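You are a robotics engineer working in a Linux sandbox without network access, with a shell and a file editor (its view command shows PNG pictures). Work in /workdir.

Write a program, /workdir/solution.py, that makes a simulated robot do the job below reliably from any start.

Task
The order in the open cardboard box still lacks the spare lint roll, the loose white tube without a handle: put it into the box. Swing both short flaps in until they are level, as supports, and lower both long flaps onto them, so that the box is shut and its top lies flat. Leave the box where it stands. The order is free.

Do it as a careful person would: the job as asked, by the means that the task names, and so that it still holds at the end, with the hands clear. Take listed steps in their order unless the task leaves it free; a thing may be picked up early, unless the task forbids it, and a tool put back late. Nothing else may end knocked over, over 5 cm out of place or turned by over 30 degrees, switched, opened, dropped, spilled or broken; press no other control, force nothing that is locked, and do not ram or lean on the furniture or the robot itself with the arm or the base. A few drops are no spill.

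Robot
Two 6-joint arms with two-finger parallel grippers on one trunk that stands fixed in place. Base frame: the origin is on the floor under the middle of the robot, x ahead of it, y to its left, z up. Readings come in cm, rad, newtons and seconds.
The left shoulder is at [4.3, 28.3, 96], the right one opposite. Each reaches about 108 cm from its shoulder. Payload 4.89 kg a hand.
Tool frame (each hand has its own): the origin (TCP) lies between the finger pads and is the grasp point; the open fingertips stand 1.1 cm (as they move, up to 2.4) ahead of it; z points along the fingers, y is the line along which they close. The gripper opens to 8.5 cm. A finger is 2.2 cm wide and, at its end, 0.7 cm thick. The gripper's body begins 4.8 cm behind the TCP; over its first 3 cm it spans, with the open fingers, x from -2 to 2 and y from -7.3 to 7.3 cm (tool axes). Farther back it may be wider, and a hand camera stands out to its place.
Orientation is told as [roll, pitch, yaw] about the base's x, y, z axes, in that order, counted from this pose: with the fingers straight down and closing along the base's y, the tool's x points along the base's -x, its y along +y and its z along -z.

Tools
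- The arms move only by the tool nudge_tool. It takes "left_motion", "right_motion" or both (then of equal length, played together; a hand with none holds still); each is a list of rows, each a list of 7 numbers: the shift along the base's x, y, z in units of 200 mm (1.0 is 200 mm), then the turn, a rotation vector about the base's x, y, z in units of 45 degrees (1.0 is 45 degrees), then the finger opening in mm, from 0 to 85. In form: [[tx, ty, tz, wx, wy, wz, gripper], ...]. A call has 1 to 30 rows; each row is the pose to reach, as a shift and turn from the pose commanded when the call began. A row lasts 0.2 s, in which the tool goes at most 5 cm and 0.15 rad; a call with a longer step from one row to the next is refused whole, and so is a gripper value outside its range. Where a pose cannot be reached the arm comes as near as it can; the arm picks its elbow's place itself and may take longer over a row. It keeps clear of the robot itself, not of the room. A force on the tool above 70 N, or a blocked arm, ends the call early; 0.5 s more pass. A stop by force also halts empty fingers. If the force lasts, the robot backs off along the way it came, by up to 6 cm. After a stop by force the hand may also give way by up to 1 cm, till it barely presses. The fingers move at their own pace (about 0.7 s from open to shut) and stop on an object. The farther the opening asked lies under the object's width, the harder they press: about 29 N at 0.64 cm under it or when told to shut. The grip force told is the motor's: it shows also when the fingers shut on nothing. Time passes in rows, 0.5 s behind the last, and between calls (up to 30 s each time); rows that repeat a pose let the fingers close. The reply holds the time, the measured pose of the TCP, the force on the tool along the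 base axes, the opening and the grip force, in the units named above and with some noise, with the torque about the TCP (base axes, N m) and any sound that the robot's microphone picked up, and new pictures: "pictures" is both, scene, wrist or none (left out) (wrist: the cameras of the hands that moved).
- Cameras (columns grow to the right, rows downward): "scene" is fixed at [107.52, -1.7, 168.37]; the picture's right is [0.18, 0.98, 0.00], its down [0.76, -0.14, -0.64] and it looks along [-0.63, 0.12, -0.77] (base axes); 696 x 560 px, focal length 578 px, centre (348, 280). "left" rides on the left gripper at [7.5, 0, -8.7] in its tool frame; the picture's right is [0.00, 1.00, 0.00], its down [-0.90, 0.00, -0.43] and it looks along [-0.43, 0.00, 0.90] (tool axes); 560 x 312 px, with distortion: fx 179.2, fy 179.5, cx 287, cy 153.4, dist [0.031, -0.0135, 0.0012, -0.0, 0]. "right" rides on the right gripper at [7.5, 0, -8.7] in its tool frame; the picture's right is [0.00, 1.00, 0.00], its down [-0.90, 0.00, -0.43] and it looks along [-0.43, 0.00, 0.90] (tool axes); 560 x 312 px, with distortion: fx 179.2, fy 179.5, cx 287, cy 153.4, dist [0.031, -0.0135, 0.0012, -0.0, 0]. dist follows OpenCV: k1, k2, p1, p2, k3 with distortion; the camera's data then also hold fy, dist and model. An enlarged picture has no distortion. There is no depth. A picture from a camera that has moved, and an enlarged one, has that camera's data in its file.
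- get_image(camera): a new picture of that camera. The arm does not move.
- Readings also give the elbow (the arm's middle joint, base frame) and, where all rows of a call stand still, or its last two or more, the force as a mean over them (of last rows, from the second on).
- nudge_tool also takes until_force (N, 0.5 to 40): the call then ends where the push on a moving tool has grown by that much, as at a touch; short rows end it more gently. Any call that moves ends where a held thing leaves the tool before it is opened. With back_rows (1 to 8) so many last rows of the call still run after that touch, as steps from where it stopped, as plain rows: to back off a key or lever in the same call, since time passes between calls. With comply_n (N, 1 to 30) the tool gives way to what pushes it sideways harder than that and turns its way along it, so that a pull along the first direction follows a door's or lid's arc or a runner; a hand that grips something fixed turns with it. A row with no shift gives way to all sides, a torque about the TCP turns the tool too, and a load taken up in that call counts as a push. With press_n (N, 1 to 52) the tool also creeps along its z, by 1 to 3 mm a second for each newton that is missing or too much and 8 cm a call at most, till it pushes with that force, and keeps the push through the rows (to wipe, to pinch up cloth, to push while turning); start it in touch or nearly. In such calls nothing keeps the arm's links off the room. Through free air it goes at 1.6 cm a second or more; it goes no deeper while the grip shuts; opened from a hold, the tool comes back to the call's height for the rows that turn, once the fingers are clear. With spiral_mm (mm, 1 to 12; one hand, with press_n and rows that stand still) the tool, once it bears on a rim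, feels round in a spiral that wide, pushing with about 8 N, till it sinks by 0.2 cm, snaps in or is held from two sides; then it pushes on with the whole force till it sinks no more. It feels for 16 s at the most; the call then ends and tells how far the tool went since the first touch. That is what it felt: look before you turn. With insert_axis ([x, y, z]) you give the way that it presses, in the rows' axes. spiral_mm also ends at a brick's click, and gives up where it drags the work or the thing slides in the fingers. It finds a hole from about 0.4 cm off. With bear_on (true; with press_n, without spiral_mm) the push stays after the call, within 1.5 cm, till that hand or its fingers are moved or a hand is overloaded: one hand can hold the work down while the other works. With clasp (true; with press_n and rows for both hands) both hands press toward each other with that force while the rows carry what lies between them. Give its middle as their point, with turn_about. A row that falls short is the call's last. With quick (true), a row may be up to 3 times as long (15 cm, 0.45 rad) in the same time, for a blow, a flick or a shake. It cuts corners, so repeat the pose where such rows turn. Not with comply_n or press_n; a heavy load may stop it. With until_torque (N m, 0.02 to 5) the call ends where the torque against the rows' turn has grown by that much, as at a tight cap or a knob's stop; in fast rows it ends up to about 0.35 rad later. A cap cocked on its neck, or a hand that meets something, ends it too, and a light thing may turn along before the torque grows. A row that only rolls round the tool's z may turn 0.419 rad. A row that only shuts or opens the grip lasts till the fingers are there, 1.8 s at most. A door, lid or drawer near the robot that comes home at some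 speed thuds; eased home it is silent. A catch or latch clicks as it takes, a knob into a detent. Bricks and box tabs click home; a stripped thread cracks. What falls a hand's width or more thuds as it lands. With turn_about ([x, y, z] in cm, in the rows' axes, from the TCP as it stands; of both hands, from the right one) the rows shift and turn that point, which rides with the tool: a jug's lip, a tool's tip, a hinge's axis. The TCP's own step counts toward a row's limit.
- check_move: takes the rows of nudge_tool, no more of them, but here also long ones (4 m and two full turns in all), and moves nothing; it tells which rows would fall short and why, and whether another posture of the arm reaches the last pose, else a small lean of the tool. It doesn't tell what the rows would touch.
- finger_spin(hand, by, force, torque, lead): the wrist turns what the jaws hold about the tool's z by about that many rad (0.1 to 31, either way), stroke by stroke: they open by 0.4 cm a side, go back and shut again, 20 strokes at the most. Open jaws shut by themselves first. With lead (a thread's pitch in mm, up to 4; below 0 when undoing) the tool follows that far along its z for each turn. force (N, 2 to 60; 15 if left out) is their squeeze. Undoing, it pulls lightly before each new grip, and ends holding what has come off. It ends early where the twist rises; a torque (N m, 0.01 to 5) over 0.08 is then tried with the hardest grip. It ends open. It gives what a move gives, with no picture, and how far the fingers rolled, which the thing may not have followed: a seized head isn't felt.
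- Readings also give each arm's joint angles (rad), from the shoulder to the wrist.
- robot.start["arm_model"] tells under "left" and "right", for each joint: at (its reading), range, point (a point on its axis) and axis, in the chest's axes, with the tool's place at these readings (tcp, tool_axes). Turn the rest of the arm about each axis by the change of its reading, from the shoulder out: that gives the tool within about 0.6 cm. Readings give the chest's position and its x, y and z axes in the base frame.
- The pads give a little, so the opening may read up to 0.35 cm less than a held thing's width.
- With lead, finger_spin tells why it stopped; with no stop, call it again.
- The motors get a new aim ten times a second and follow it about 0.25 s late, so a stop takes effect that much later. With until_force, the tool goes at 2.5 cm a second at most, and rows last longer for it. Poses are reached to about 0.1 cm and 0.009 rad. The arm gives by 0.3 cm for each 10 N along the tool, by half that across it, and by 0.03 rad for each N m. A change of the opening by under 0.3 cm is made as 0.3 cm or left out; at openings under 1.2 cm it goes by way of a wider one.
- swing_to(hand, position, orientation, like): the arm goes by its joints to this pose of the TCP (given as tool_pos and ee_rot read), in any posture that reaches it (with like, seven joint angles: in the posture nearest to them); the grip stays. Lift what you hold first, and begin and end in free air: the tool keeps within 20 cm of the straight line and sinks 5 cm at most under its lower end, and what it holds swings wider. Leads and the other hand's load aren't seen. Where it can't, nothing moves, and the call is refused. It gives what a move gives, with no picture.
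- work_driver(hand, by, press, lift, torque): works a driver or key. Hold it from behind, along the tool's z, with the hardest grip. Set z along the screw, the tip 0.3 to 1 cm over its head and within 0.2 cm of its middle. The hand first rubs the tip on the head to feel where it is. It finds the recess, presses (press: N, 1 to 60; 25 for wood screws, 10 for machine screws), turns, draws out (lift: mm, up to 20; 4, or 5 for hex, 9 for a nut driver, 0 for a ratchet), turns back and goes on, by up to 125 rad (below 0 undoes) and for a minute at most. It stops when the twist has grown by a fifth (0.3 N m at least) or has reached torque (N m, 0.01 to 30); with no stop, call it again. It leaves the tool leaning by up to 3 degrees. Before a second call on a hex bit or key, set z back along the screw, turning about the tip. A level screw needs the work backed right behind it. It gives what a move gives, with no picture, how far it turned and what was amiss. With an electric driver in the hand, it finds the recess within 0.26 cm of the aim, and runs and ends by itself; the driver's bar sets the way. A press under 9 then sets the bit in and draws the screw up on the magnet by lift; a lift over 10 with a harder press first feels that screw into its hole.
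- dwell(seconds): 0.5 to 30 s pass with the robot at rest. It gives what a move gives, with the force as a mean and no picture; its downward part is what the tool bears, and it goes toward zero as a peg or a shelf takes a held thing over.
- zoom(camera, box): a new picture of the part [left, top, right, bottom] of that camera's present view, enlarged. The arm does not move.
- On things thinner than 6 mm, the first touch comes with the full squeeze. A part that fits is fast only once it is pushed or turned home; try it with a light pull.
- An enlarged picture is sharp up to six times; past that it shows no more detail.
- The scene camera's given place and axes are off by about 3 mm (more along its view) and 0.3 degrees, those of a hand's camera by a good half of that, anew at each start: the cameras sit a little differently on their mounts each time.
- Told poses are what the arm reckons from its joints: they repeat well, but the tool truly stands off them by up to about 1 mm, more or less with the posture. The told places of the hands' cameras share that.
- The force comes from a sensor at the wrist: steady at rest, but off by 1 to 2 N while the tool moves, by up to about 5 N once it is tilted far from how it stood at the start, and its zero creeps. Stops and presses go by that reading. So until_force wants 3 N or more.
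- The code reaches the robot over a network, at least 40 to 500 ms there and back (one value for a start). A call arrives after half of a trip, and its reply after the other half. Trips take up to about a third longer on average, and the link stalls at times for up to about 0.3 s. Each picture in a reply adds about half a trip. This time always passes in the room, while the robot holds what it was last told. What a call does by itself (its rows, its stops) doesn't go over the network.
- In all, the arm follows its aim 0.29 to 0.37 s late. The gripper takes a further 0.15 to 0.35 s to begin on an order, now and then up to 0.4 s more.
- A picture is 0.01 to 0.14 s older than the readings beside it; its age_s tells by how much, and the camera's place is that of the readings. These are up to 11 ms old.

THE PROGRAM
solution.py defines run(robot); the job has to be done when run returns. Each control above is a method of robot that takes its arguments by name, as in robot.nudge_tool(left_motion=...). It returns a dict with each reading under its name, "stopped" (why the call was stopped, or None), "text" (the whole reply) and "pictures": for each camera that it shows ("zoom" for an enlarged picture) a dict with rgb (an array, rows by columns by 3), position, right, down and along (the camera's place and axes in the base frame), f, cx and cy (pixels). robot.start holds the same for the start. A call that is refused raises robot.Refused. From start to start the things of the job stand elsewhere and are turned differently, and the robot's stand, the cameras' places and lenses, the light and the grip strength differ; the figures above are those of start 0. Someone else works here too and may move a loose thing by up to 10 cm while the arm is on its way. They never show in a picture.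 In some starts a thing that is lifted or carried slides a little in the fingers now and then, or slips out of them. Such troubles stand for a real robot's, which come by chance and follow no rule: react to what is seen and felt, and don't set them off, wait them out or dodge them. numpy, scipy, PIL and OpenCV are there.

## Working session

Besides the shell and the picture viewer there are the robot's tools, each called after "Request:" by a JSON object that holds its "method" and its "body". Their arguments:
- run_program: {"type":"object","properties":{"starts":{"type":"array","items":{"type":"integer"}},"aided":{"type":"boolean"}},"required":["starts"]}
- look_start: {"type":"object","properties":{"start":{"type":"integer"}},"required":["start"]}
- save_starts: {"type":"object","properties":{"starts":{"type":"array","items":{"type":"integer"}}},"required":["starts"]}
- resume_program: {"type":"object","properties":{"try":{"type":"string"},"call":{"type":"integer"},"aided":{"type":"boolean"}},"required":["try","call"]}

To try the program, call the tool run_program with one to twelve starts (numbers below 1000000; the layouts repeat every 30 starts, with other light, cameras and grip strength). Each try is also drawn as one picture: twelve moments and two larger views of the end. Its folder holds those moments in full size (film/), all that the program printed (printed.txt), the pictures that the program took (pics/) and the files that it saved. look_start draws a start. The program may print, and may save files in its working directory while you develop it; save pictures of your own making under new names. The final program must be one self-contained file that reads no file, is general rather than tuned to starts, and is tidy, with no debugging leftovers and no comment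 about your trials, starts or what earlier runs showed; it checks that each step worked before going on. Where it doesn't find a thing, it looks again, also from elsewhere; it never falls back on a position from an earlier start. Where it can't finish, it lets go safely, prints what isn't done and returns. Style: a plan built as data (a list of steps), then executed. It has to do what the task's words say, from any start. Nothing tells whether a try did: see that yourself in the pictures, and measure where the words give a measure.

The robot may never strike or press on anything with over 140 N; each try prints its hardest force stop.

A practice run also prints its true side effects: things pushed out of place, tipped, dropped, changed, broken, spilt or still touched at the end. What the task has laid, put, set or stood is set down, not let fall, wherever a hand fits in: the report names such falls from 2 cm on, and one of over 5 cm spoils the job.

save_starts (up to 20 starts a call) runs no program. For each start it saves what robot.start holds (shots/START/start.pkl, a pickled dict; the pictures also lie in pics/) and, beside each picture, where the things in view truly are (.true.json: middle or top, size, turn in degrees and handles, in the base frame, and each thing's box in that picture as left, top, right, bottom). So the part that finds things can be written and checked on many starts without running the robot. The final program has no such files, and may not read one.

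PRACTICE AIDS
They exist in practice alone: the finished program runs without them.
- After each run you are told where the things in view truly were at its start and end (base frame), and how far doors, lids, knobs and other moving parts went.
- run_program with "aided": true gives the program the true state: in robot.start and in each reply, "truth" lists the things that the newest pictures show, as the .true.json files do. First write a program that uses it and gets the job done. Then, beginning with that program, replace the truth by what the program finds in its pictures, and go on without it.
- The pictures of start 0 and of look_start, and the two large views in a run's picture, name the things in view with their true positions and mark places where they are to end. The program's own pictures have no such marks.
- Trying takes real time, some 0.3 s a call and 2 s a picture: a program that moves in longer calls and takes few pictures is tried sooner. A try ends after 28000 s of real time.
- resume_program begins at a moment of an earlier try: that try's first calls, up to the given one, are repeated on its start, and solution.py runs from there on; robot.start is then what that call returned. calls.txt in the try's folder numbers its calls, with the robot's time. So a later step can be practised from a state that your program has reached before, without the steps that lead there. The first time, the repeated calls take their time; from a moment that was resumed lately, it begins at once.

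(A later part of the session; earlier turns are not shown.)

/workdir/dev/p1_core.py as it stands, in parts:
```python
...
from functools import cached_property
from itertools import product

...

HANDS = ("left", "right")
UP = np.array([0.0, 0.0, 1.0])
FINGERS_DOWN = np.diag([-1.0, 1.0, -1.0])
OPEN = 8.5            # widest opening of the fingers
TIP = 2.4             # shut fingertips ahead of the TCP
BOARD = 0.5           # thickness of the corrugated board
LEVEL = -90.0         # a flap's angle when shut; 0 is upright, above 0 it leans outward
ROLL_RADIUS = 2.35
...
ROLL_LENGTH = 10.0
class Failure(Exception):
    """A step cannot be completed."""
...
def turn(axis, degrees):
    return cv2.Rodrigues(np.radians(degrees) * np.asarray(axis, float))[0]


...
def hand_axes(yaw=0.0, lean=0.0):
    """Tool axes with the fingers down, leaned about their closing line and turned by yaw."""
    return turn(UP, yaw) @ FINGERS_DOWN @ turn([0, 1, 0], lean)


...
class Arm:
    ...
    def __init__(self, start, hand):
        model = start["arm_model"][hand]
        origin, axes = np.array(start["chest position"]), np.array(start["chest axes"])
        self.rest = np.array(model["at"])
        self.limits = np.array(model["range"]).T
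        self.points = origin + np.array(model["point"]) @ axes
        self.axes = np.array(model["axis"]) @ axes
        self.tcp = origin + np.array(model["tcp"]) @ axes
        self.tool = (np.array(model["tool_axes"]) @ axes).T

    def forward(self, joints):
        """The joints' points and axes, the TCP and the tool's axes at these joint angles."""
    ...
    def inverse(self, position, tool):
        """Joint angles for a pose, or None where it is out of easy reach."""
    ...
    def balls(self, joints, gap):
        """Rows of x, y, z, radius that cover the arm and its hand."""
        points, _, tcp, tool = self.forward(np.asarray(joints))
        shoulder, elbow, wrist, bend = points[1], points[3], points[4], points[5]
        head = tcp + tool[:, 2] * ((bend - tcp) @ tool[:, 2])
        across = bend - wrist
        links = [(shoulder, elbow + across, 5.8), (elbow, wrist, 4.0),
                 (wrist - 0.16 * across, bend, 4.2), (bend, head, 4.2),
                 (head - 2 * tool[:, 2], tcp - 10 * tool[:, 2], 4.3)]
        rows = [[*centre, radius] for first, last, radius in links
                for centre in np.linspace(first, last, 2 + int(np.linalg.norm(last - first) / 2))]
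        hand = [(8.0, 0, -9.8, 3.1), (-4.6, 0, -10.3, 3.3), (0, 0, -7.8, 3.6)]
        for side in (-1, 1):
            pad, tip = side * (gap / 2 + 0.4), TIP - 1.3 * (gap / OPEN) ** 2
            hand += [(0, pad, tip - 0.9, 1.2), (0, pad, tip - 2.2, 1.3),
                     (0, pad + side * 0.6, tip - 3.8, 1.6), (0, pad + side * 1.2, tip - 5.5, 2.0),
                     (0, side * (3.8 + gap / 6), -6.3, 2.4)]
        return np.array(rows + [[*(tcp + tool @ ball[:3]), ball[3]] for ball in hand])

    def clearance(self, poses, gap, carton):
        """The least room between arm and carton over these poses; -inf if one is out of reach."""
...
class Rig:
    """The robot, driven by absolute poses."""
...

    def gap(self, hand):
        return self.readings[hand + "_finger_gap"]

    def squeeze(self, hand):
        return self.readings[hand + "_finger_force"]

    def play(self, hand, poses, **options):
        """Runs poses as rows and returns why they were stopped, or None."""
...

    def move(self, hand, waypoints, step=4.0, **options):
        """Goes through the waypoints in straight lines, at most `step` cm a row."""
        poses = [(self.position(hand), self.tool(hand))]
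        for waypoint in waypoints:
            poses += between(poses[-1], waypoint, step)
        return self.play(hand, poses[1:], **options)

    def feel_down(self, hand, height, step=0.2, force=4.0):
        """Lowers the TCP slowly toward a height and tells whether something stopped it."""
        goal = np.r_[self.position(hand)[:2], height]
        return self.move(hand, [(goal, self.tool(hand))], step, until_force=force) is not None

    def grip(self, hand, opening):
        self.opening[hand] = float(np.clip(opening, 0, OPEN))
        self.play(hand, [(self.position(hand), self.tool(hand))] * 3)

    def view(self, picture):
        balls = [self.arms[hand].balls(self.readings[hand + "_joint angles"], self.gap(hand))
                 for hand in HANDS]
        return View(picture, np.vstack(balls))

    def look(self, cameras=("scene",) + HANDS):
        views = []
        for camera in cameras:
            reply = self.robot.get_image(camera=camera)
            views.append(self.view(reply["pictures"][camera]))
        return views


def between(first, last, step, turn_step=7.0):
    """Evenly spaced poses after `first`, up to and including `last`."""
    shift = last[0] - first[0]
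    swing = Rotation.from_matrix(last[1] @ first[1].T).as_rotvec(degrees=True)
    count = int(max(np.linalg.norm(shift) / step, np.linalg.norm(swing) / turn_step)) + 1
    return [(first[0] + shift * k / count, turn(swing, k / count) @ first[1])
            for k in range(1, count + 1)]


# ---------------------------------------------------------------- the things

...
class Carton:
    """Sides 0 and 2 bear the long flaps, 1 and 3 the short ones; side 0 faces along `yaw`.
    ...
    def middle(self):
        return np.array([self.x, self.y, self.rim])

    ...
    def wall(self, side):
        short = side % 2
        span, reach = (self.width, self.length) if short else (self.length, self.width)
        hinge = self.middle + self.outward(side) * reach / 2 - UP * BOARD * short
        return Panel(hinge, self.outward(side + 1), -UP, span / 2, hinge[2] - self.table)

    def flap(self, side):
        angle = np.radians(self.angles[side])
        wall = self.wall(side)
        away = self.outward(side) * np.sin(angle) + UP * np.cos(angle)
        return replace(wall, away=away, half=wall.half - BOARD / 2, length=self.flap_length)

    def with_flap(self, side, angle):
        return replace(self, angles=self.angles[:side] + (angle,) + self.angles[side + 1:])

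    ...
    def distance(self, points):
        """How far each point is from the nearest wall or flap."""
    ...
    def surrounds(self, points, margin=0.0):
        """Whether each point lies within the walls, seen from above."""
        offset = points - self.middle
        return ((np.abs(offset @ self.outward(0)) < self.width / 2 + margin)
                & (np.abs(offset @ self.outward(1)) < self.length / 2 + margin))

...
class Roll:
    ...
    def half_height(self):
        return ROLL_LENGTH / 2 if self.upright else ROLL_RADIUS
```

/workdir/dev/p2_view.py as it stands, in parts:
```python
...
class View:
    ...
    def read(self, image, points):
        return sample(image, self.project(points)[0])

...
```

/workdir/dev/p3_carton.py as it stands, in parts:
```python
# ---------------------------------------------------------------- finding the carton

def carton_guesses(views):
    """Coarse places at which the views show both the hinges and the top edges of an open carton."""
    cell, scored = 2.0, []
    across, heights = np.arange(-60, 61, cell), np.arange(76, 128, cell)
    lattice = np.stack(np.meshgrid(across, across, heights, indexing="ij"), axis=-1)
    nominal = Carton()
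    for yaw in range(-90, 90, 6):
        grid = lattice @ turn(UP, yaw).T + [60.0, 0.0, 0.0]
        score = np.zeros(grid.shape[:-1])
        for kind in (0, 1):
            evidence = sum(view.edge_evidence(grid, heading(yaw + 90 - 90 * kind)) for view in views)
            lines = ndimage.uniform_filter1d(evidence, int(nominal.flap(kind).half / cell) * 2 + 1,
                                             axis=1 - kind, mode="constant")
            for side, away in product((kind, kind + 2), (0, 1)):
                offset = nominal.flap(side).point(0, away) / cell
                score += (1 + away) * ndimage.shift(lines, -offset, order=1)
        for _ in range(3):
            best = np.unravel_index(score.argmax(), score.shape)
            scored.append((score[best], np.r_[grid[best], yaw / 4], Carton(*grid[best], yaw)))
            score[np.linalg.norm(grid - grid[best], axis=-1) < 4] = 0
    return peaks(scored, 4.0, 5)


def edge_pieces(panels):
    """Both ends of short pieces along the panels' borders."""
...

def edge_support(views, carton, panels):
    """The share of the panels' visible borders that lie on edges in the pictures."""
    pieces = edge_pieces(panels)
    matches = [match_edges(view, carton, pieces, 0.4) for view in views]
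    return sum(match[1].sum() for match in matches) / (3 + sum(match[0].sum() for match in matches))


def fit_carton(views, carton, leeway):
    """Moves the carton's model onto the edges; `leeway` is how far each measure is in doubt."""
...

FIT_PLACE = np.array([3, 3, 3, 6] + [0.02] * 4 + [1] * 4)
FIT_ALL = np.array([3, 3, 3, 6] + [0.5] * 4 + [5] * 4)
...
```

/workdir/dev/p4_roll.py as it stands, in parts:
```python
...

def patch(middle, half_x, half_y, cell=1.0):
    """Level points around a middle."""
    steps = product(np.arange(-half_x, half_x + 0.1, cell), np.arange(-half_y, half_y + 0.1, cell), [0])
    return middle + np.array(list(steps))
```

```bash
cd /workdir; python3 - <<'E'
s=open('dev/p1_core.py').read()
s=s.replace('''        self.tool = (np.array(model["tool_axes"]) @ axes).T
''','''        self.tool = (np.array(model["tool_axes"]) @ axes).T
        self.load = []        # balls that cover what the hand holds, in the tool's frame
''')
s=s.replace("(0, 0, -7.8, 3.6)]","(0, 0, -7.8, 3.6), *self.load]")
a=s.index("def between");b=s.index("# ---------------------------------------------------------------- the things")
s=s[:a]+'''def trace(waypoints, step, turn_step=7.0):
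    """Closely spaced poses along the waypoints, the first left out; the wrist never winds round."""
    poses = []
    for first, last in zip(waypoints, waypoints[1:]):
        begin, end = (Rotation.from_matrix(tool @ FINGERS_DOWN).as_rotvec(degrees=True)
                      for _, tool in (first, last))
        count = 1 + int(max(np.linalg.norm(last[0] - first[0]) / step,
                            np.linalg.norm(end - begin) / turn_step))
        poses += [(position, turn(swing, 1.0) @ FINGERS_DOWN) for position, swing
                  in zip(np.linspace(first[0], last[0], count + 1), np.linspace(begin, end, count + 1))][1:]
    return poses


def raised(pose, by):
    return pose[0] + UP * by, pose[1]


def at_height(pose, height):
    return raised(pose, height - pose[0][2])


'''+s[b:]
a=s.index("    def move(self");b=s.index("    def view(self")
s=s[:a]+'''    def move(self, hand, waypoints, step=4.0, **options):
        """Goes through the waypoints in straight lines and tells whether it got to the end."""
        return self.play(hand, trace([self.pose(hand), *waypoints], step), **options) is None

    def feel_down(self, hand, lowest):
        """Lowers the TCP slowly and tells whether it met the same support twice above `lowest`."""
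        goal, touched_at = at_height(self.pose(hand), lowest), np.inf
        while not self.move(hand, [goal], 0.18, until_force=4.0):
            if touched_at - self.position(hand)[2] < 0.3:
                return True
            touched_at = self.position(hand)[2]
        return False

    def grip(self, hand, opening):
        self.opening[hand] = opening
        self.play(hand, [self.pose(hand)] * 4)

'''+s[b:]
s=s.replace('''    def gap(self, hand):''','''    def pose(self, hand):
        return self.position(hand), self.tool(hand)

    def gap(self, hand):''')
s=s.replace('''        return ROLL_LENGTH / 2 if self.upright else ROLL_RADIUS
''','''        return ROLL_LENGTH / 2 if self.upright else ROLL_RADIUS

    @property
    def foot(self):
        return self.centre - UP * self.half_height

    def shift_from(self, other):
        """How far, sideways, its ends are from those of another sighting."""
        swing = np.linalg.norm(np.cross(self.axis, other.axis)) * ROLL_LENGTH / 2
        return np.linalg.norm((self.centre - other.centre)[:2]) + swing
''')
open('dev/p1_core.py','w').write(s)

s=open('dev/p3_carton.py').read()
s=s.replace('''def carton_guesses(views):
    """Coarse places at which the views show both the hinges and the top edges of an open carton."""''','''def carton_guesses(views, like, yaws):
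    """Coarse places at which the views show the hinges and the flaps' free edges of such a carton."""''')
s=s.replace('''    nominal = Carton()
    for yaw in range(-90, 90, 6):''','''    nominal = like.placed(np.zeros(3), 0.0)
    for yaw in yaws:''').replace("Carton(*grid[best], yaw)","like.placed(grid[best], yaw)")
s=s[:s.index("FIT_PLACE = ")]+'''FIT_SHIFT = np.array([3, 3, 0.002, 6] + [0.002] * 4 + [0.01] * 4)
FIT_PLACE = np.array([3, 3, 3, 6] + [0.02] * 4 + [1] * 4)
FIT_ALL = np.array([3, 3, 3, 6] + [0.2] * 4 + [5] * 4)


def find_carton(views, like, yaws):
    """Where the views show such a carton, or None."""
    fits = [fit_carton(views, guess, FIT_PLACE) for guess in carton_guesses(views, like, yaws)]
    best = max(fits, key=lambda fit: edge_support(views, fit))
    return best if edge_support(views, best) > CARTON_SUPPORT else None


def flap_angle(views, carton, side):
    """The angle at which the views show a flap raised; LEVEL where they show it at none."""
    angles, support = np.arange(LEVEL, 61, 2), []
    for angle in angles:
        trial = carton.with_flap(side, angle)
        one_end, free_edge, other_end, _ = np.split(edge_pieces([trial.flap(side)]), 4)
        support.append(edge_support(views, trial, np.vstack([one_end, free_edge, free_edge, other_end])))
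    best = np.argmax(support)
    return angles[best] if support[best] > max(0.6, max(support[:5]) + 0.1) else LEVEL


'''
s=s.replace('''def edge_support(views, carton, panels):
    """The share of the panels' visible borders that lie on edges in the pictures."""
    pieces = edge_pieces(panels)
''','''def edge_support(views, carton, pieces=None):
    """The share of the carton's visible borders, or of these pieces, that lie on pictured edges."""
    pieces = edge_pieces(carton.panels) if pieces is None else pieces
''').replace('''finding the carton

''','''finding the carton

CARTON_SUPPORT = 0.5      # the least share of its borders that a found carton shows


''')
open('dev/p3_carton.py','w').write(s)
s=open('dev/p1_core.py').read()
s=s.replace('''    def with_flap(self''','''    def placed(self, middle, yaw):
        return replace(self, x=middle[0], y=middle[1], rim=middle[2], yaw=yaw)

    def with_flap(self''')
open('dev/p1_core.py','w').write(s)

s=open('dev/p4_roll.py').read()
s=s[:s.index("def patch")]+'''def patch(middle, half_x, half_y, cell):
    """Level points around a middle."""
    steps = product(np.arange(-half_x, half_x + 0.1, cell), np.arange(-half_y, half_y + 0.1, cell), [0])
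    return middle + np.array(list(steps))


def resting_places(carton, points):
    """Where the roll could rest, over these points: on the table, in the carton, on a shut flap."""
    inside, outside = carton.surrounds(points, -2.0), ~carton.surrounds(points, 2.0)
    floor = points * [1, 1, 0]
    on_top = floor[inside] + UP * (carton.rim - BOARD / 2)
    return np.vstack([floor[outside] + UP * carton.table, floor[inside] + UP * (carton.table + 2.0),
                      on_top[carton.distance(on_top) < BOARD]])


def find_rolls(views, carton, points, close):
    """What may be the roll over these points, the likeliest first; close views have to be clearer."""
    def margin(fit):
        return fit[1] - (0.55 if fit[0].upright else 0.76 if close else 0.66)

    fits = roll_candidates(views, carton, resting_places(carton, points))
    return [fit[0] for fit in sorted(fits, key=margin, reverse=True) if margin(fit) > 0]


'''
open('dev/p4_roll.py','w').write(s)
E
cat > dev/p5_plan.py <<'E'
# ---------------------------------------------------------------- planning motions

ROOMY = 2.5           # more clearance than this is not sought
TIGHT = 0.4           # less clearance than this is not used
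GRIP = 2 * ROLL_RADIUS - 0.7
RELEASE = 2 * ROLL_RADIUS + 1.5


def plan_route(arm, first, last, gap, carton):
    """Waypoints from one pose to another: up, across and down, no higher than the carton demands."""
    needed = min(ROOMY, arm.clearance([first], gap, carton), arm.clearance([last], gap, carton))
    levels = (carton.table + ROLL_LENGTH + 6, carton.rim + 12, carton.top + 7, carton.top + 13)
    for leave, arrive in sorted(product(levels, levels), key=sum):
        way = [at_height(first, max(leave, first[0][2])), at_height(last, max(arrive, last[0][2])), last]
        if arm.clearance(trace([first, *way], 3.0), gap, carton) > max(needed, 0.0) - 0.3:
            return way
    return None


def plan_push(arms, carton, side):
    """The hand, and the poses that bring its shut fingertips behind a flap and swing it almost level."""
    hinge, outward = carton.wall(side).hinge, carton.outward(side)
    overlap, half_finger = 3.5, 1.2

    def tip(angle):
        sin, cos = np.sin(np.radians(angle)), np.cos(np.radians(angle))
        if angle > 0:
            return hinge + (outward * sin + UP * cos) * carton.flap_length + outward * half_finger - UP * overlap
        on_face = hinge + (outward * sin + UP * cos) * (carton.flap_length - overlap)
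        return on_face + outward * half_finger * cos - UP * BOARD / 2 * sin

    arc = [tip(angle) for angle in np.linspace(max(carton.angles[side], 5.0), LEVEL + 7, 16)]
    behind = arc[0] + outward * 3.5
    tips = [np.r_[behind[:2], carton.top + 3.5], behind, *arc]
    nearest_first = sorted(arms, key=lambda hand: np.linalg.norm(arms[hand].points[0] - behind))
    for lean, hand in product((0, -10, -20, -30), nearest_first):
        tool = hand_axes(0, lean)
        poses = [(point - tool[:, 2] * TIP + UP * half_finger * abs(tool[2, 0]), tool) for point in tips]
        if all(arms[hand].inverse(*pose) is not None for pose in poses):
            return hand, poses
    raise Failure("neither hand reaches the flap")


def plan_grasp(arm, carton, roll):
    """The pose and the opening with which to come down on the roll, or None where no hand fits."""
    if roll.upright:
        opening, point = OPEN, roll.centre + UP * (ROLL_LENGTH / 2 - 2.0)
        options = [((point, hand_axes(yaw, lean)), abs(yaw) / 200 + abs(lean) / 15)
                   for yaw, lean in product((0, -45, 45, -90, 90), (0, -10, 10, -20, 20, -30))]
    else:
        opening, bearing = RELEASE + 0.5, np.degrees(np.arctan2(roll.axis[1], roll.axis[0])) % 180
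        options = []
        for yaw, tilt in product((bearing, bearing - 180), (0, -12, 12, -24, 24)):
            tool = turn(roll.axis, tilt) @ hand_axes(yaw)
            if abs(yaw) < 135:
                options.append(((roll.centre - tool[:, 2] * (0.5 + abs(tilt) / 40), tool),
                                abs(yaw) / 200 + abs(tilt) / 15))
    rooms = [min(ROOMY, arm.clearance([raised(pose, by) for by in (0, 5, 10, 16)], opening, carton))
             for pose, _ in options]
    usable = [(room - cost, pose) for room, (pose, cost) in zip(rooms, options) if room > TIGHT]
    return (max(usable, key=lambda entry: entry[0])[1], opening) if usable else None


def plan_delivery(arm, carton, side, lean, hang):
    """Waypoints in over the shut flap on `side`, ending above the spot that leaves the arm most room.

    `hang` is how far the roll reaches below the TCP. Gives None where the arm does not fit in.
    """
    def way(values):
        inward, across, yaw = values
        tool = hand_axes(yaw, lean)
        above = carton.middle + UP * (hang + 4.0)
        spot = carton.middle - carton.outward(side) * inward + carton.outward(side + 1) * across
        return [(above + carton.outward(side) * (carton.length / 2 + 12), tool), (above, tool),
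                (spot + UP * max(0.0, 8.0 - hang), tool)]

    def room(values):
        _, above, spot = way(values)
        descent = trace([spot, at_height(spot, carton.table + 2.0 + hang)], 4.0)
        return max(arm.clearance([above, spot, *descent], RELEASE, carton), -10.0)

    def cost(values):
        return abs(values[2]) / 200 - room(values)

    coarse = np.array(min(product((3, 5, 7), (-3, 0, 3, 6), range(-135, 136, 45)), key=cost), float)
    best = minimize(cost, coarse, method="Nelder-Mead", bounds=[(1, 7), (-8, 8), (-135, 135)], options={
        "initial_simplex": np.vstack([coarse, coarse - np.diag([1, 1.5, 15])]), "maxfev": 40}).x
    return way(best) if room(best) > TIGHT else None


E
cat > dev/p6_job.py <<'E'
# ---------------------------------------------------------------- the job

class Job:
    """What is known of the carton and the roll, and the actions that the plan's steps name."""

    def __init__(self, robot):
        self.rig = Rig(robot)
        self.carton = None
        self.entry = None         # the short side over which the roll is brought in
        self.packer = None        # the hand that brings it
        self.taken_from = None    # the pose at which the held roll was gripped
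        self.mistaken = []        # sightings that proved not to be the roll

    # ---- getting about

    def travel(self, hand, goal):
        """Goes to a pose clear of the carton; tells False if the held roll was lost on the way."""
        rig = self.rig
        gap = max(rig.gap(hand), rig.opening[hand])
        way = plan_route(rig.arms[hand], rig.pose(hand), goal, gap, self.carton)
        if way is None:
            raise Failure(f"the {hand} hand has no clear way")
        return self.follow(hand, way)

    def follow(self, hand, way):
        loaded = bool(self.rig.arms[hand].load)
        arrived = self.rig.move(hand, way, 3.0 if loaded else 4.0)
        if loaded and not self.holding():
            return False
        if not arrived:
            raise Failure(f"something stopped the {hand} arm")
        return True

    def lookout(self, hand, ahead=-14.0, aside=34.0):
        """Sends the shut hand to a place high beside the carton, by default out of the other's way."""
        offset = [ahead, aside if hand == "left" else -aside, self.carton.flap_length + 16]
        goal = self.carton.middle + offset, hand_axes()
        self.rig.opening[hand] = 0.0
        if np.linalg.norm(self.rig.position(hand) - goal[0]) > 2.0:
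            self.travel(hand, goal)

    # ---- the carton

    def locate_carton(self):
        rig = self.rig
        views = [rig.view(rig.robot.start["pictures"][camera]) for camera in CAMERAS]
        for shift in ([0, 0, 6], [8, 0, 0], None):
            self.carton = find_carton(views, Carton(), range(-90, 90, 6))
            if self.carton:
                break
            if shift is None:
                raise Failure("no open carton is to be seen")
            for hand in HANDS:
                rig.opening[hand] = 0.0
                rig.move(hand, [(rig.position(hand) + shift, hand_axes())])
            views = rig.look()
        for hand in HANDS:
            self.lookout(hand)
        self.carton = fit_carton(views[1:] + rig.look(HANDS), self.carton, FIT_ALL)

    def inspect_carton(self):
        """Brings the carton's place and its flaps' angles up to date, with both hands out of the way."""
        for hand in HANDS:
            self.lookout(hand)
        views, known = self.rig.look(), self.carton
        seen = fit_carton(views[1:], known, FIT_SHIFT)
        if edge_support(views, seen) < CARTON_SUPPORT:
            found = find_carton(views, known, known.yaw + np.arange(-42, 43, 6))
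            if found:
                seen = fit_carton(views[1:], known.placed([found.x, found.y, known.rim], found.yaw), FIT_SHIFT)
        if edge_support(views[1:], seen) > edge_support(views[1:], known) + 0.12:
            self.carton = known.placed([seen.x, seen.y, known.rim], seen.yaw)
        for side in range(4):
            if side % 2 == 0 or LEVEL not in self.carton.angles[::2]:
                self.carton = self.carton.with_flap(side, flap_angle(views, self.carton, side))

    def shut_flap(self, side):
        """Done once the flap is felt to rest at the rim and is not seen to rise again."""
        if side % 2 == 0 and self.carton.angles[1::2] != (LEVEL, LEVEL):
            raise Failure("the short flaps are not both level")
        for _ in range(4):
            rests = self.push_flap(side)
            self.inspect_carton()
            if rests and self.carton.angles[side] == LEVEL:
                return
        raise Failure("the flap does not come to rest level")

    def push_flap(self, side):
        rig, carton = self.rig, self.carton
        hand, poses = plan_push(rig.arms, carton, side)
        level = poses[-1][0][2]
        tolerance = 0.6 if LEVEL in carton.angles else 1.5
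        self.travel(hand, poses[0])
        swung = rig.move(hand, poses[1:-1] + [raised(poses[-1], 1.5)], 2.0, until_force=3.5)
        touched = swung and rig.feel_down(hand, level - tolerance - 0.5)
        error = rig.position(hand)[2] - level
        rests = touched and abs(error) < tolerance
        if rests:
            self.carton = replace(carton, rim=carton.rim + error).with_flap(side, LEVEL)
        rig.move(hand, [at_height(rig.pose(hand), level + 8 if rests else poses[0][0][2])])
        return rests

    # ---- the roll

    def locate_roll(self):
        roll = self.search()
        if roll is None:
            raise Failure("the roll is nowhere to be seen")
        self.entry = max((1, 3), key=lambda side: self.carton.outward(side) @ (roll.centre - self.carton.middle))
        self.packer = "left" if self.carton.outward(self.entry)[1] > 0 else "right"

    def search(self):
        """The likeliest sighting of the roll, looking from one place after another; or None."""
        area = patch(self.carton.middle * [1, 0, 0], 30, 78, 1.0)
        for place, hand in [((), None), *product(((-14, 8), (-12, 58), (8, 36)), HANDS)]:
            for other in sorted(HANDS, key=lambda name: name == hand):
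                self.lookout(other, *(place if other == hand else ()))
            views = self.rig.look([hand] if hand else CAMERAS)
            for roll in find_rolls(views, self.carton, area, close=False):
                if self.within_reach(roll) and all(roll.shift_from(other) > 4 for other in self.mistaken):
                    for other in HANDS:
                        self.lookout(other)
                    return roll
        return None

    def within_reach(self, roll):
        hands = [self.packer] if self.packer and not self.in_carton(roll) else HANDS
        return any(self.rig.arms[hand].inverse(roll.centre + UP * 10, hand_axes()) is not None for hand in hands)

    def look_near(self, point):
        """The roll as the packing hand's camera shows it around a point, or None."""
        rolls = find_rolls(self.rig.look([self.packer]), self.carton, patch(point, 16, 16, 0.7), close=True)
        return rolls[0] if rolls else None

    def in_carton(self, roll):
        return self.carton.surrounds(roll.centre) and roll.centre[2] + roll.half_height < self.carton.rim - 1

    def holding(self):
        return self.rig.gap(self.packer) > GRIP + 0.08 and self.rig.squeeze(self.packer) > 2.0

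    def pack_roll(self):
        left_inside = False
        for _ in range(8):
            roll = self.search()
            if self.in_carton(roll) if roll else left_inside:
                return
            if roll is None:
                raise Failure("the roll is nowhere to be seen")
            roll = self.take(roll)
            if roll:
                left_inside, seen_inside = self.deliver(roll)
                if seen_inside:
                    return
            self.inspect_carton()
        raise Failure("the roll could not be held and brought in")

    def take(self, roll):
        """Comes down on the roll in stages, looking anew at each, and grips it; None if that fails."""
        rig, hand = self.rig, self.packer
        stages = ((16.0, 3.0), (6.5, 1.2), (0.0, 0.9))    # height over the grasp, shift put up with
        stage = 0
        for looks in range(12):
            plan = plan_grasp(rig.arms[hand], self.carton, roll)
            if plan is None:
                self.mistaken.append(roll)
                break
            (grasp, rig.opening[hand]), (height, tolerance) = plan, stages[stage]
            if stage == 0:
                self.travel(hand, raised(grasp, height))
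            else:
                over = at_height(grasp, rig.position(hand)[2])
                rig.move(hand, [over, raised(grasp, height)], 0.5, until_force=5.0)
            arrived = rig.position(hand)[2] < grasp[0][2] + height + 1.5
            seen = self.look_near(roll.centre)
            if seen is None and stage == 0:
                self.mistaken += [roll] if looks == 0 and not roll.upright else []
                break
            steady = arrived and seen is not None and seen.shift_from(roll) < tolerance
            if steady and height == 0:
                rig.grip(hand, GRIP)
                if self.holding():
                    position, tool = self.taken_from = rig.pose(hand)
                    rig.arms[hand].load = [(*((roll.centre + roll.axis * along - position) @ tool), 2.7)
                                           for along in (-3, 0, 3)]
                    return roll
                rig.grip(hand, plan[1])
            stage = stage + 1 if steady and height > 0 else 0
            roll = seen or roll
        self.let_go()
        return None

    def deliver(self, roll):
        """Sets the held roll down in the carton; tells whether it was let go there, and seen there."""
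        rig, hand = self.rig, self.packer
        position, tool = rig.pose(hand)
        hang = position[2] - roll.foot[2]
        lean = np.degrees(np.arcsin(tool[2, 0]))
        way = plan_delivery(rig.arms[hand], self.carton, self.entry, lean, hang)
        if way is None:
            raise Failure("the arm does not fit into the carton")
        gate, above, spot = way
        carried = (self.follow(hand, [at_height(rig.pose(hand), gate[0][2])])
                   and self.travel(hand, above if self.carton.surrounds(position) else gate)
                   and self.follow(hand, [above, spot]))
        if carried and not rig.feel_down(hand, self.carton.table + hang - 1.0) and self.holding():
            raise Failure("no support is felt in the carton")
        inside = self.carton.surrounds(rig.position(hand))
        self.let_go()
        if not inside:
            return False, False
        self.follow(hand, [at_height(rig.pose(hand), max(spot[0][2], rig.position(hand)[2])), above])
        seen = self.look_near(self.carton.middle)
        self.follow(hand, [gate] if carried else [])
        return carried, seen is not None and self.in_carton(seen)

    def let_go(self):
        """Opens the packing hand and draws it up off the roll."""
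        rig, hand = self.rig, self.packer
        rig.grip(hand, max(RELEASE, rig.opening[hand]))
        rig.arms[hand].load = []
        if rig.position(hand)[2] < self.carton.rim:
            rig.move(hand, [raised(rig.pose(hand), 6.0)], 1.5)

    def withdraw(self):
        """Puts a held roll back where it was taken and moves both hands away."""
        if self.packer and self.rig.arms[self.packer].load:
            if self.travel(self.packer, raised(self.taken_from, 3.0)):
                self.rig.feel_down(self.packer, self.taken_from[0][2] - 1.0)
            self.let_go()
        for hand in HANDS if self.carton else ():
            self.lookout(hand)


@dataclass(frozen=True)
class Step:
    words: str
    action: Callable[[Job], None]


PLAN = [
    Step("find the carton", Job.locate_carton),
    Step("find the spare lint roll", Job.locate_roll),
    Step("swing in the short flap beside the roll", lambda job: job.shut_flap(job.entry)),
    Step("put the roll into the carton", Job.pack_roll),
    Step("look the carton over", Job.inspect_carton),
    Step("swing in the other short flap", lambda job: job.shut_flap(4 - job.entry)),
    Step("lower the far long flap", lambda job: job.shut_flap(0)),
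    Step("lower the near long flap", lambda job: job.shut_flap(2)),
    Step("move the hands clear", Job.withdraw),
]


def run(robot):
    job = Job(robot)
    for index, step in enumerate(PLAN):
        try:
            step.action(job)
        except (Failure, robot.Refused) as reason:
            print(f"Stopped: {reason}.")
            print("Not done:", "; ".join(rest.words for rest in PLAN[index:]))
            try:
                job.withdraw()
            except (Failure, robot.Refused) as hindrance:
                print(f"The hands could not be moved clear: {hindrance}.")
            return
    print("Done: the roll is in the carton and all four flaps lie level.")
E
sed -i 's/^from itertools import product/from itertools import product\nfrom typing import Callable/; s/^HANDS = ("left", "right")/HANDS = ("left", "right")\nCAMERAS = ("scene", *HANDS)/; s/cameras=("scene",) + HANDS/cameras=CAMERAS/' dev/p1_core.py
sed -i 's/LEVEL + 7, 16)/LEVEL, 14)/; s/swing it almost level/swing it level/' dev/p5_plan.py
cat > dev/tail.py <<'E'


# ---- development recorder
import pickle as _pk, time as _tm
_out=open('out.txt','w')
def _p(*a): print(*a,file=_out,flush=True)
np.set_printoptions(precision=1,suppress=True,linewidth=200,legacy='1.25')
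class Rec:
    def __init__(s,robot):
        s._r=robot; s.start=robot.start; s.Refused=robot.Refused; s.truth={}; s.log=[]; s.state={}; s.tag='start'; s.n=-1; s.note('start',robot.start)
    def note(s,name,rep):
        s.n+=1
        for t in rep.get('truth') or []: s.truth[t['name'].replace('dispatch carton ','')]=t
        s.state.update({k:v for k,v in rep.items() if k not in('pictures','truth','text')})
        if rep.get('stopped') and 'as much as was asked;' not in rep['stopped']: _p('!  stop:',s.tag,s.n,rep['t'],rep['right_tool_pos'],rep['stopped'][:80])
        for k in rep:
            if 'heard' in k or 'out of reach' in k: _p('!  ',s.tag,s.n,rep['t'],k,rep[k])
        if rep.get('pictures'): s.log.append(dict(tag=s.tag,state=dict(s.state),pictures=rep['pictures'],truth=dict(s.truth),carton=_car()))
        return rep
    def __getattr__(s,n):
        return lambda **k: s.note(n,getattr(s._r,n)(**k))
_J=[];_R=[]
def _car():
    c=_J[0].carton if _J else None
    return c and [float(v) for v in (c.x,c.y,c.rim,c.yaw,c.width,c.length,c.depth,c.flap_length,*c.angles)]
def _wrap(name):
    f=getattr(Job,name)
    def g(self,*a,**k):
        _J[:]=[self];old=_R[0].tag;_R[0].tag=name
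        r=f(self,*a,**k);_R[0].tag=old
        _p(name,'t',_R[0].state['t'],'n',_R[0].n,a if name=='push_flap' else '','->',r,np.array(_car()) if 'carton' in name or 'flap' in name else '')
        return r
    setattr(Job,name,g)
for _n in ('locate_carton','inspect_carton','push_flap','search','look_near','take','deliver','draw_away'):
    if hasattr(Job,_n): _wrap(_n)
_rc=roll_candidates
def roll_candidates(*a):
    F=_rc(*a);_p('     cands',[('U' if r.upright else 'L',round(float(s),2),r.centre.round(1).tolist()) for r,s in sorted(F,key=lambda f:-f[1])[:3]]);return F
_run=run
def run(robot):
    rec=Rec(robot);_R[:]=[rec]
    try:
        if 'prepare' in globals(): prepare(rec)
        _run(rec)
    finally: _pk.dump(rec.log,open('log.pkl','wb'))
E
cat > dev/build.sh <<'E'
cd /workdir; cat dev/p[0-9]_*.py "$@" > solution.py; python3 -m py_compile solution.py
E
sh dev/build.sh dev/tail.py
```

```text
(no output)
```

Request:
{"method": "run_program", "body": {"starts": [0,3,17]}}

```text
start 0: the program ran to its end; ended at 197 s after 69 calls; force stops 0; side effects: none; picture: runs/007_start0/film.png
truly, at the start (base frame, cm): spare lint roll middle [62.6, -16.7, 79.0], turned 14.0 degrees; carton top [59.0, 12.0, 74.6], turned -90.0 degrees; dispatch carton left flap middle [59.0, 33.1, 102.5], turned to 7.0 degrees (shut -90.0, open 60.0); dispatch carton right flap middle [59.0, -8.9, 102.6], turned to 5.0 degrees (shut -90.0, open 60.0); dispatch carton back flap middle [75.2, 12.0, 103.0], turned to 4.0 degrees (shut -90.0, open 60.0); dispatch carton front flap middle [42.5, 12.0, 103.0], turned to 6.0 degrees (shut -90.0, open 60.0)
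truly, at the end (base frame, cm): dispatch carton left flap middle [59.0, 24.3, 94.8], turned to -90.0 degrees (shut -90.0, open 60.0); dispatch carton right flap middle [59.0, -0.4, 94.8], turned to -90.0 degrees (shut -90.0, open 60.0); dispatch carton back flap middle [66.9, 12.0, 95.2], turned to -90.0 degrees (shut -90.0, open 60.0); dispatch carton front flap middle [51.1, 12.0, 95.2], turned to -90.0 degrees (shut -90.0, open 60.0)
truly, parts that move: dispatch carton left flap turns from -90 (shut) to 60 (open) degrees: 7 at the start, -90 to 7 on the way, -90 at the end; dispatch carton right flap turns from -90 (shut) to 60 (open) degrees: 5 at the start, -90 to 5 on the way, -90 at the end; dispatch carton back flap turns from -90 (shut) to 60 (open) degrees: 4 at the start, -90 to 4 on the way, -90 at the end; dispatch carton front flap turns from -90 (shut) to 60 (open) degrees: 6 at the start, -90 to 6.1 on the way, -90 at the end; kitchen scale tare button slides from 0 (shut) to 2 (open) mm: -0 at the start, -0 to -0 on the way, -0 at the end
Done: the roll is in the carton and all four flaps lie level.

start 3: the program ran to its end; ended at 195 s after 69 calls; force stops 0; side effects: none; picture: runs/007_start3/film.png
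truly, at the start (base frame, cm): spare lint roll middle [64.9, -48.1, 79.0], turned 175.0 degrees; carton top [59.0, 17.0, 74.6], turned -90.0 degrees; dispatch carton left flap middle [59.0, 38.1, 102.5], turned to 7.0 degrees (shut -90.0, open 60.0); dispatch carton right flap middle [59.0, -3.9, 102.6], turned to 5.0 degrees (shut -90.0, open 60.0); dispatch carton back flap middle [75.2, 17.0, 103.0], turned to 4.0 degrees (shut -90.0, open 60.0); dispatch carton front flap middle [42.5, 17.0, 103.0], turned to 6.0 degrees (shut -90.0, open 60.0)
truly, at the end (base frame, cm): dispatch carton left flap middle [59.0, 29.3, 94.8], turned to -90.0 degrees (shut -90.0, open 60.0); dispatch carton right flap middle [59.0, 4.6, 94.8], turned to -90.0 degrees (shut -90.0, open 60.0); dispatch carton back flap middle [66.9, 17.0, 95.2], turned to -90.0 degrees (shut -90.0, open 60.0); dispatch carton front flap middle [51.1, 17.0, 95.2], turned to -90.0 degrees (shut -90.0, open 60.0)
truly, parts that move: dispatch carton left flap turns from -90 (shut) to 60 (open) degrees: 7 at the start, -90 to 7 on the way, -90 at the end; dispatch carton right flap turns from -90 (shut) to 60 (open) degrees: 5 at the start, -90 to 5 on the way, -90 at the end; dispatch carton back flap turns from -90 (shut) to 60 (open) degrees: 4 at the start, -90 to 4 on the way, -90 at the end; dispatch carton front flap turns from -90 (shut) to 60 (open) degrees: 6 at the start, -90 to 6.1 on the way, -90 at the end; kitchen scale tare button slides from 0 (shut) to 2 (open) mm: -0 at the start, -0 to -0 on the way, -0 at the end
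Done: the roll is in the carton and all four flaps lie level.

start 17: the program ran to its end; ended at 186 s after 69 calls; force stops 0; side effects: none; picture: runs/007_start17/film.png
truly, at the start (base frame, cm): spare lint roll middle [64.8, -45.6, 79.0], turned -97.0 degrees; carton top [59.0, 12.0, 74.6], turned -90.0 degrees; dispatch carton left flap middle [59.0, 33.1, 102.5], turned to 7.0 degrees (shut -90.0, open 60.0); dispatch carton right flap middle [59.0, -8.9, 102.6], turned to 5.0 degrees (shut -90.0, open 60.0); dispatch carton back flap middle [75.2, 12.0, 103.0], turned to 4.0 degrees (shut -90.0, open 60.0); dispatch carton front flap middle [42.5, 12.0, 103.0], turned to 6.0 degrees (shut -90.0, open 60.0)
truly, at the end (base frame, cm): dispatch carton left flap middle [59.0, 24.3, 94.8], turned to -90.0 degrees (shut -90.0, open 60.0); dispatch carton right flap middle [59.0, -0.4, 94.8], turned to -90.0 degrees (shut -90.0, open 60.0); dispatch carton back flap middle [66.9, 12.0, 95.2], turned to -90.0 degrees (shut -90.0, open 60.0); dispatch carton front flap middle [51.1, 12.0, 95.2], turned to -90.0 degrees (shut -90.0, open 60.0)
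truly, parts that move: dispatch carton left flap turns from -90 (shut) to 60 (open) degrees: 7 at the start, -90 to 7 on the way, -90 at the end; dispatch carton right flap turns from -90 (shut) to 60 (open) degrees: 5 at the start, -90 to 5 on the way, -90 at the end; dispatch carton back flap turns from -90 (shut) to 60 (open) degrees: 4 at the start, -90 to 4 on the way, -90 at the end; dispatch carton front flap turns from -90 (shut) to 60 (open) degrees: 6 at the start, -90 to 6.1 on the way, -90 at the end; kitchen scale tare button slides from 0 (shut) to 2 (open) mm: -0 at the start, -0 to -0 on the way, -0 at the end
Done: the roll is in the carton and all four flaps lie level.
```

```bash
cd /workdir; cut -c1-170 runs/007_start3/out.txt; grep -e '^!' -e '^take' -e '^deliver' runs/007_start{0,17}/out.txt | cut -c1-170
```

```text
     cands [('U', 0.87, [64.6, -48.2, 78.7]), ('L', 0.64, [80.7, 71.3, 76.3]), ('L', 0.55, [84.0, -29.0, 76.3])]
search t 11.3 n 7  -> Roll(centre=array([ 64.6, -48.2,  78.7]), axis=array([0., 0., 1.])) 
!   push_flap 10 36.5 heard thud
push_flap t 39.3 n 12 (3,) -> True [ 58.5  16.7  95.1   0.3  31.5  40.4  21.3  15.5   3.5   7.    4.5 -90. ]
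inspect_carton t 42.5 n 16  -> None [ 58.5  16.7  95.1   0.3  31.5  40.4  21.3  15.5   6.   10.    4.  -90. ]
     cands [('U', 0.84, [64.6, -48.2, 78.8]), ('L', 0.64, [80.8, 71.3, 76.3]), ('L', 0.52, [84.1, -43.7, 76.4])]
search t 42.5 n 19  -> Roll(centre=array([ 64.6, -48.2,  78.8]), axis=array([0., 0., 1.])) 
     cands [('U', 0.97, [64.5, -48.2, 79.0]), ('L', 0.62, [80.3, -42.2, 76.5]), ('L', 0.37, [79.9, -37.6, 76.5])]
look_near t 55.7 n 21  -> Roll(centre=array([ 64.5, -48.2,  79. ]), axis=array([0., 0., 1.])) 
     cands [('U', 0.98, [64.6, -48.2, 78.9]), ('L', 0.44, [65.4, -48.3, 76.9]), ('L', 0.42, [56.9, -58.0, 75.7])]
look_near t 61.4 n 23  -> Roll(centre=array([ 64.6, -48.2,  78.9]), axis=array([0., 0., 1.])) 
     cands [('U', 0.94, [64.6, -48.1, 78.9]), ('L', 0.66, [67.4, -49.1, 77.1]), ('L', 0.42, [75.7, -48.4, 75.0])]
look_near t 66.2 n 25  -> Roll(centre=array([ 64.6, -48.1,  78.9]), axis=array([0., 0., 1.])) 
take t 69.4 n 26  -> Roll(centre=array([ 64.6, -48.2,  78.9]), axis=array([0., 0., 1.])) 
     cands [('U', 0.73, [64.2, 21.8, 80.1]), ('L', 0.54, [70.1, 23.8, 78.0]), ('L', 0.45, [48.9, 8.4, 78.1])]
look_near t 103.4 n 37  -> Roll(centre=array([64.2, 21.8, 80.1]), axis=array([0., 0., 1.])) 
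deliver t 106.9 n 38  -> (True, True) 
!   push_flap 45 132.1 heard thud
push_flap t 134.6 n 47 (1,) -> True [ 58.5  16.7  95.1   0.3  31.5  40.4  21.3  15.5   6.  -90.    4.  -90. ]
inspect_carton t 137.8 n 51  -> None [ 58.5  16.7  95.1   0.3  31.5  40.4  21.3  15.5   6.  -90.    4.  -90. ]
push_flap t 163.4 n 56 (0,) -> True [ 58.5  16.7  95.1   0.3  31.5  40.4  21.3  15.5 -90.  -90.    4.  -90. ]
inspect_carton t 166.8 n 60  -> None [ 58.5  16.7  95.1   0.3  31.5  40.4  21.3  15.5 -90.  -90.    4.  -90. ]
push_flap t 190.7 n 65 (2,) -> True [ 58.5  16.7  95.1   0.3  31.5  40.4  21.3  15.5 -90.  -90.  -90.  -90. ]
inspect_carton t 194.1 n 69  -> None [ 58.5  16.7  95.1   0.3  31.5  40.4  21.3  15.5 -90.  -90.  -90.  -90. ]
runs/007_start0/out.txt:take t 69.0 n 26  -> Roll(centre=array([ 62.6, -16.7,  79.1]), axis=array([0., 0., 1.])) 
runs/007_start0/out.txt:deliver t 106.8 n 38  -> (True, True) 
runs/007_start0/out.txt:!   push_flap 54 162.1 heard thud
runs/007_start17/out.txt:take t 65.7 n 26  -> Roll(centre=array([ 64.6, -45.6,  78.8]), axis=array([0., 0., 1.])) 
runs/007_start17/out.txt:deliver t 101.1 n 38  -> (True, True) 
runs/007_start17/out.txt:!   push_flap 63 179.6 heard thud
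```

```bash
cd /workdir && ls dev runs && wc -l dev/p*_*.py && cat dev/build.sh dev/tail.py
```

```text
dev:
aided1.py
aided2.py
base.py
build.sh
clear.py
clear2.py
common.py
montage.py
p1_core.py
p2_view.py
p3_carton.py
p4_roll.py
p5_plan.py
p6_job.py
sheet.py
t_carton.py
t_carton2.py
t_roll.py
tail.py

runs:
002_start10
003_start10
004_start0
004_start4
005_start1
005_start11
005_start2
005_start3
005_start5
005_start6
005_start7
005_start9
006_start12
006_start17
006_start3
007_start0
007_start17
007_start3
  338 dev/p1_core.py
  100 dev/p2_view.py
  110 dev/p3_carton.py
  113 dev/p4_roll.py
   90 dev/p5_plan.py
  266 dev/p6_job.py
 1017 total
cd /workdir; cat dev/p[0-9]_*.py "$@" > solution.py; python3 -m py_compile solution.py


# ---- development recorder
import pickle as _pk, time as _tm
_out=open('out.txt','w')
def _p(*a): print(*a,file=_out,flush=True)
np.set_printoptions(precision=1,suppress=True,linewidth=200,legacy='1.25')
class Rec:
    def __init__(s,robot):
        s._r=robot; s.start=robot.start; s.Refused=robot.Refused; s.truth={}; s.log=[]; s.state={}; s.tag='start'; s.n=-1; s.note('start',robot.start)
    def note(s,name,rep):
        s.n+=1
        for t in rep.get('truth') or []: s.truth[t['name'].replace('dispatch carton ','')]=t
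        s.state.update({k:v for k,v in rep.items() if k not in('pictures','truth','text')})
        if rep.get('stopped') and 'as much as was asked;' not in rep['stopped']: _p('!  stop:',s.tag,s.n,rep['t'],rep['right_tool_pos'],rep['stopped'][:80])
        for k in rep:
            if 'heard' in k or 'out of reach' in k: _p('!  ',s.tag,s.n,rep['t'],k,rep[k])
        if rep.get('pictures'): s.log.append(dict(tag=s.tag,state=dict(s.state),pictures=rep['pictures'],truth=dict(s.truth),carton=_car()))
        return rep
    def __getattr__(s,n):
        return lambda **k: s.note(n,getattr(s._r,n)(**k))
_J=[];_R=[]
def _car():
    c=_J[0].carton if _J else None
    return c and [float(v) for v in (c.x,c.y,c.rim,c.yaw,c.width,c.length,c.depth,c.flap_length,*c.angles)]
def _wrap(name):
    f=getattr(Job,name)
    def g(self,*a,**k):
        _J[:]=[self];old=_R[0].tag;_R[0].tag=name
        r=f(self,*a,**k);_R[0].tag=old
        _p(name,'t',_R[0].state['t'],'n',_R[0].n,a if name=='push_flap' else '','->',r,np.array(_car()) if 'carton' in name or 'flap' in name else '')
        return r
    setattr(Job,name,g)
for _n in ('locate_carton','inspect_carton','push_flap','search','look_near','take','deliver','draw_away'):
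    if hasattr(Job,_n): _wrap(_n)
_rc=roll_candidates
def roll_candidates(*a):
    F=_rc(*a);_p('     cands',[('U' if r.upright else 'L',round(float(s),2),r.centre.round(1).tolist()) for r,s in sorted(F,key=lambda f:-f[1])[:3]]);return F
_run=run
def run(robot):
    rec=Rec(robot);_R[:]=[rec]
    try:
        if 'prepare' in globals(): prepare(rec)
        _run(rec)
    finally: _pk.dump(rec.log,open('log.pkl','wb'))
```

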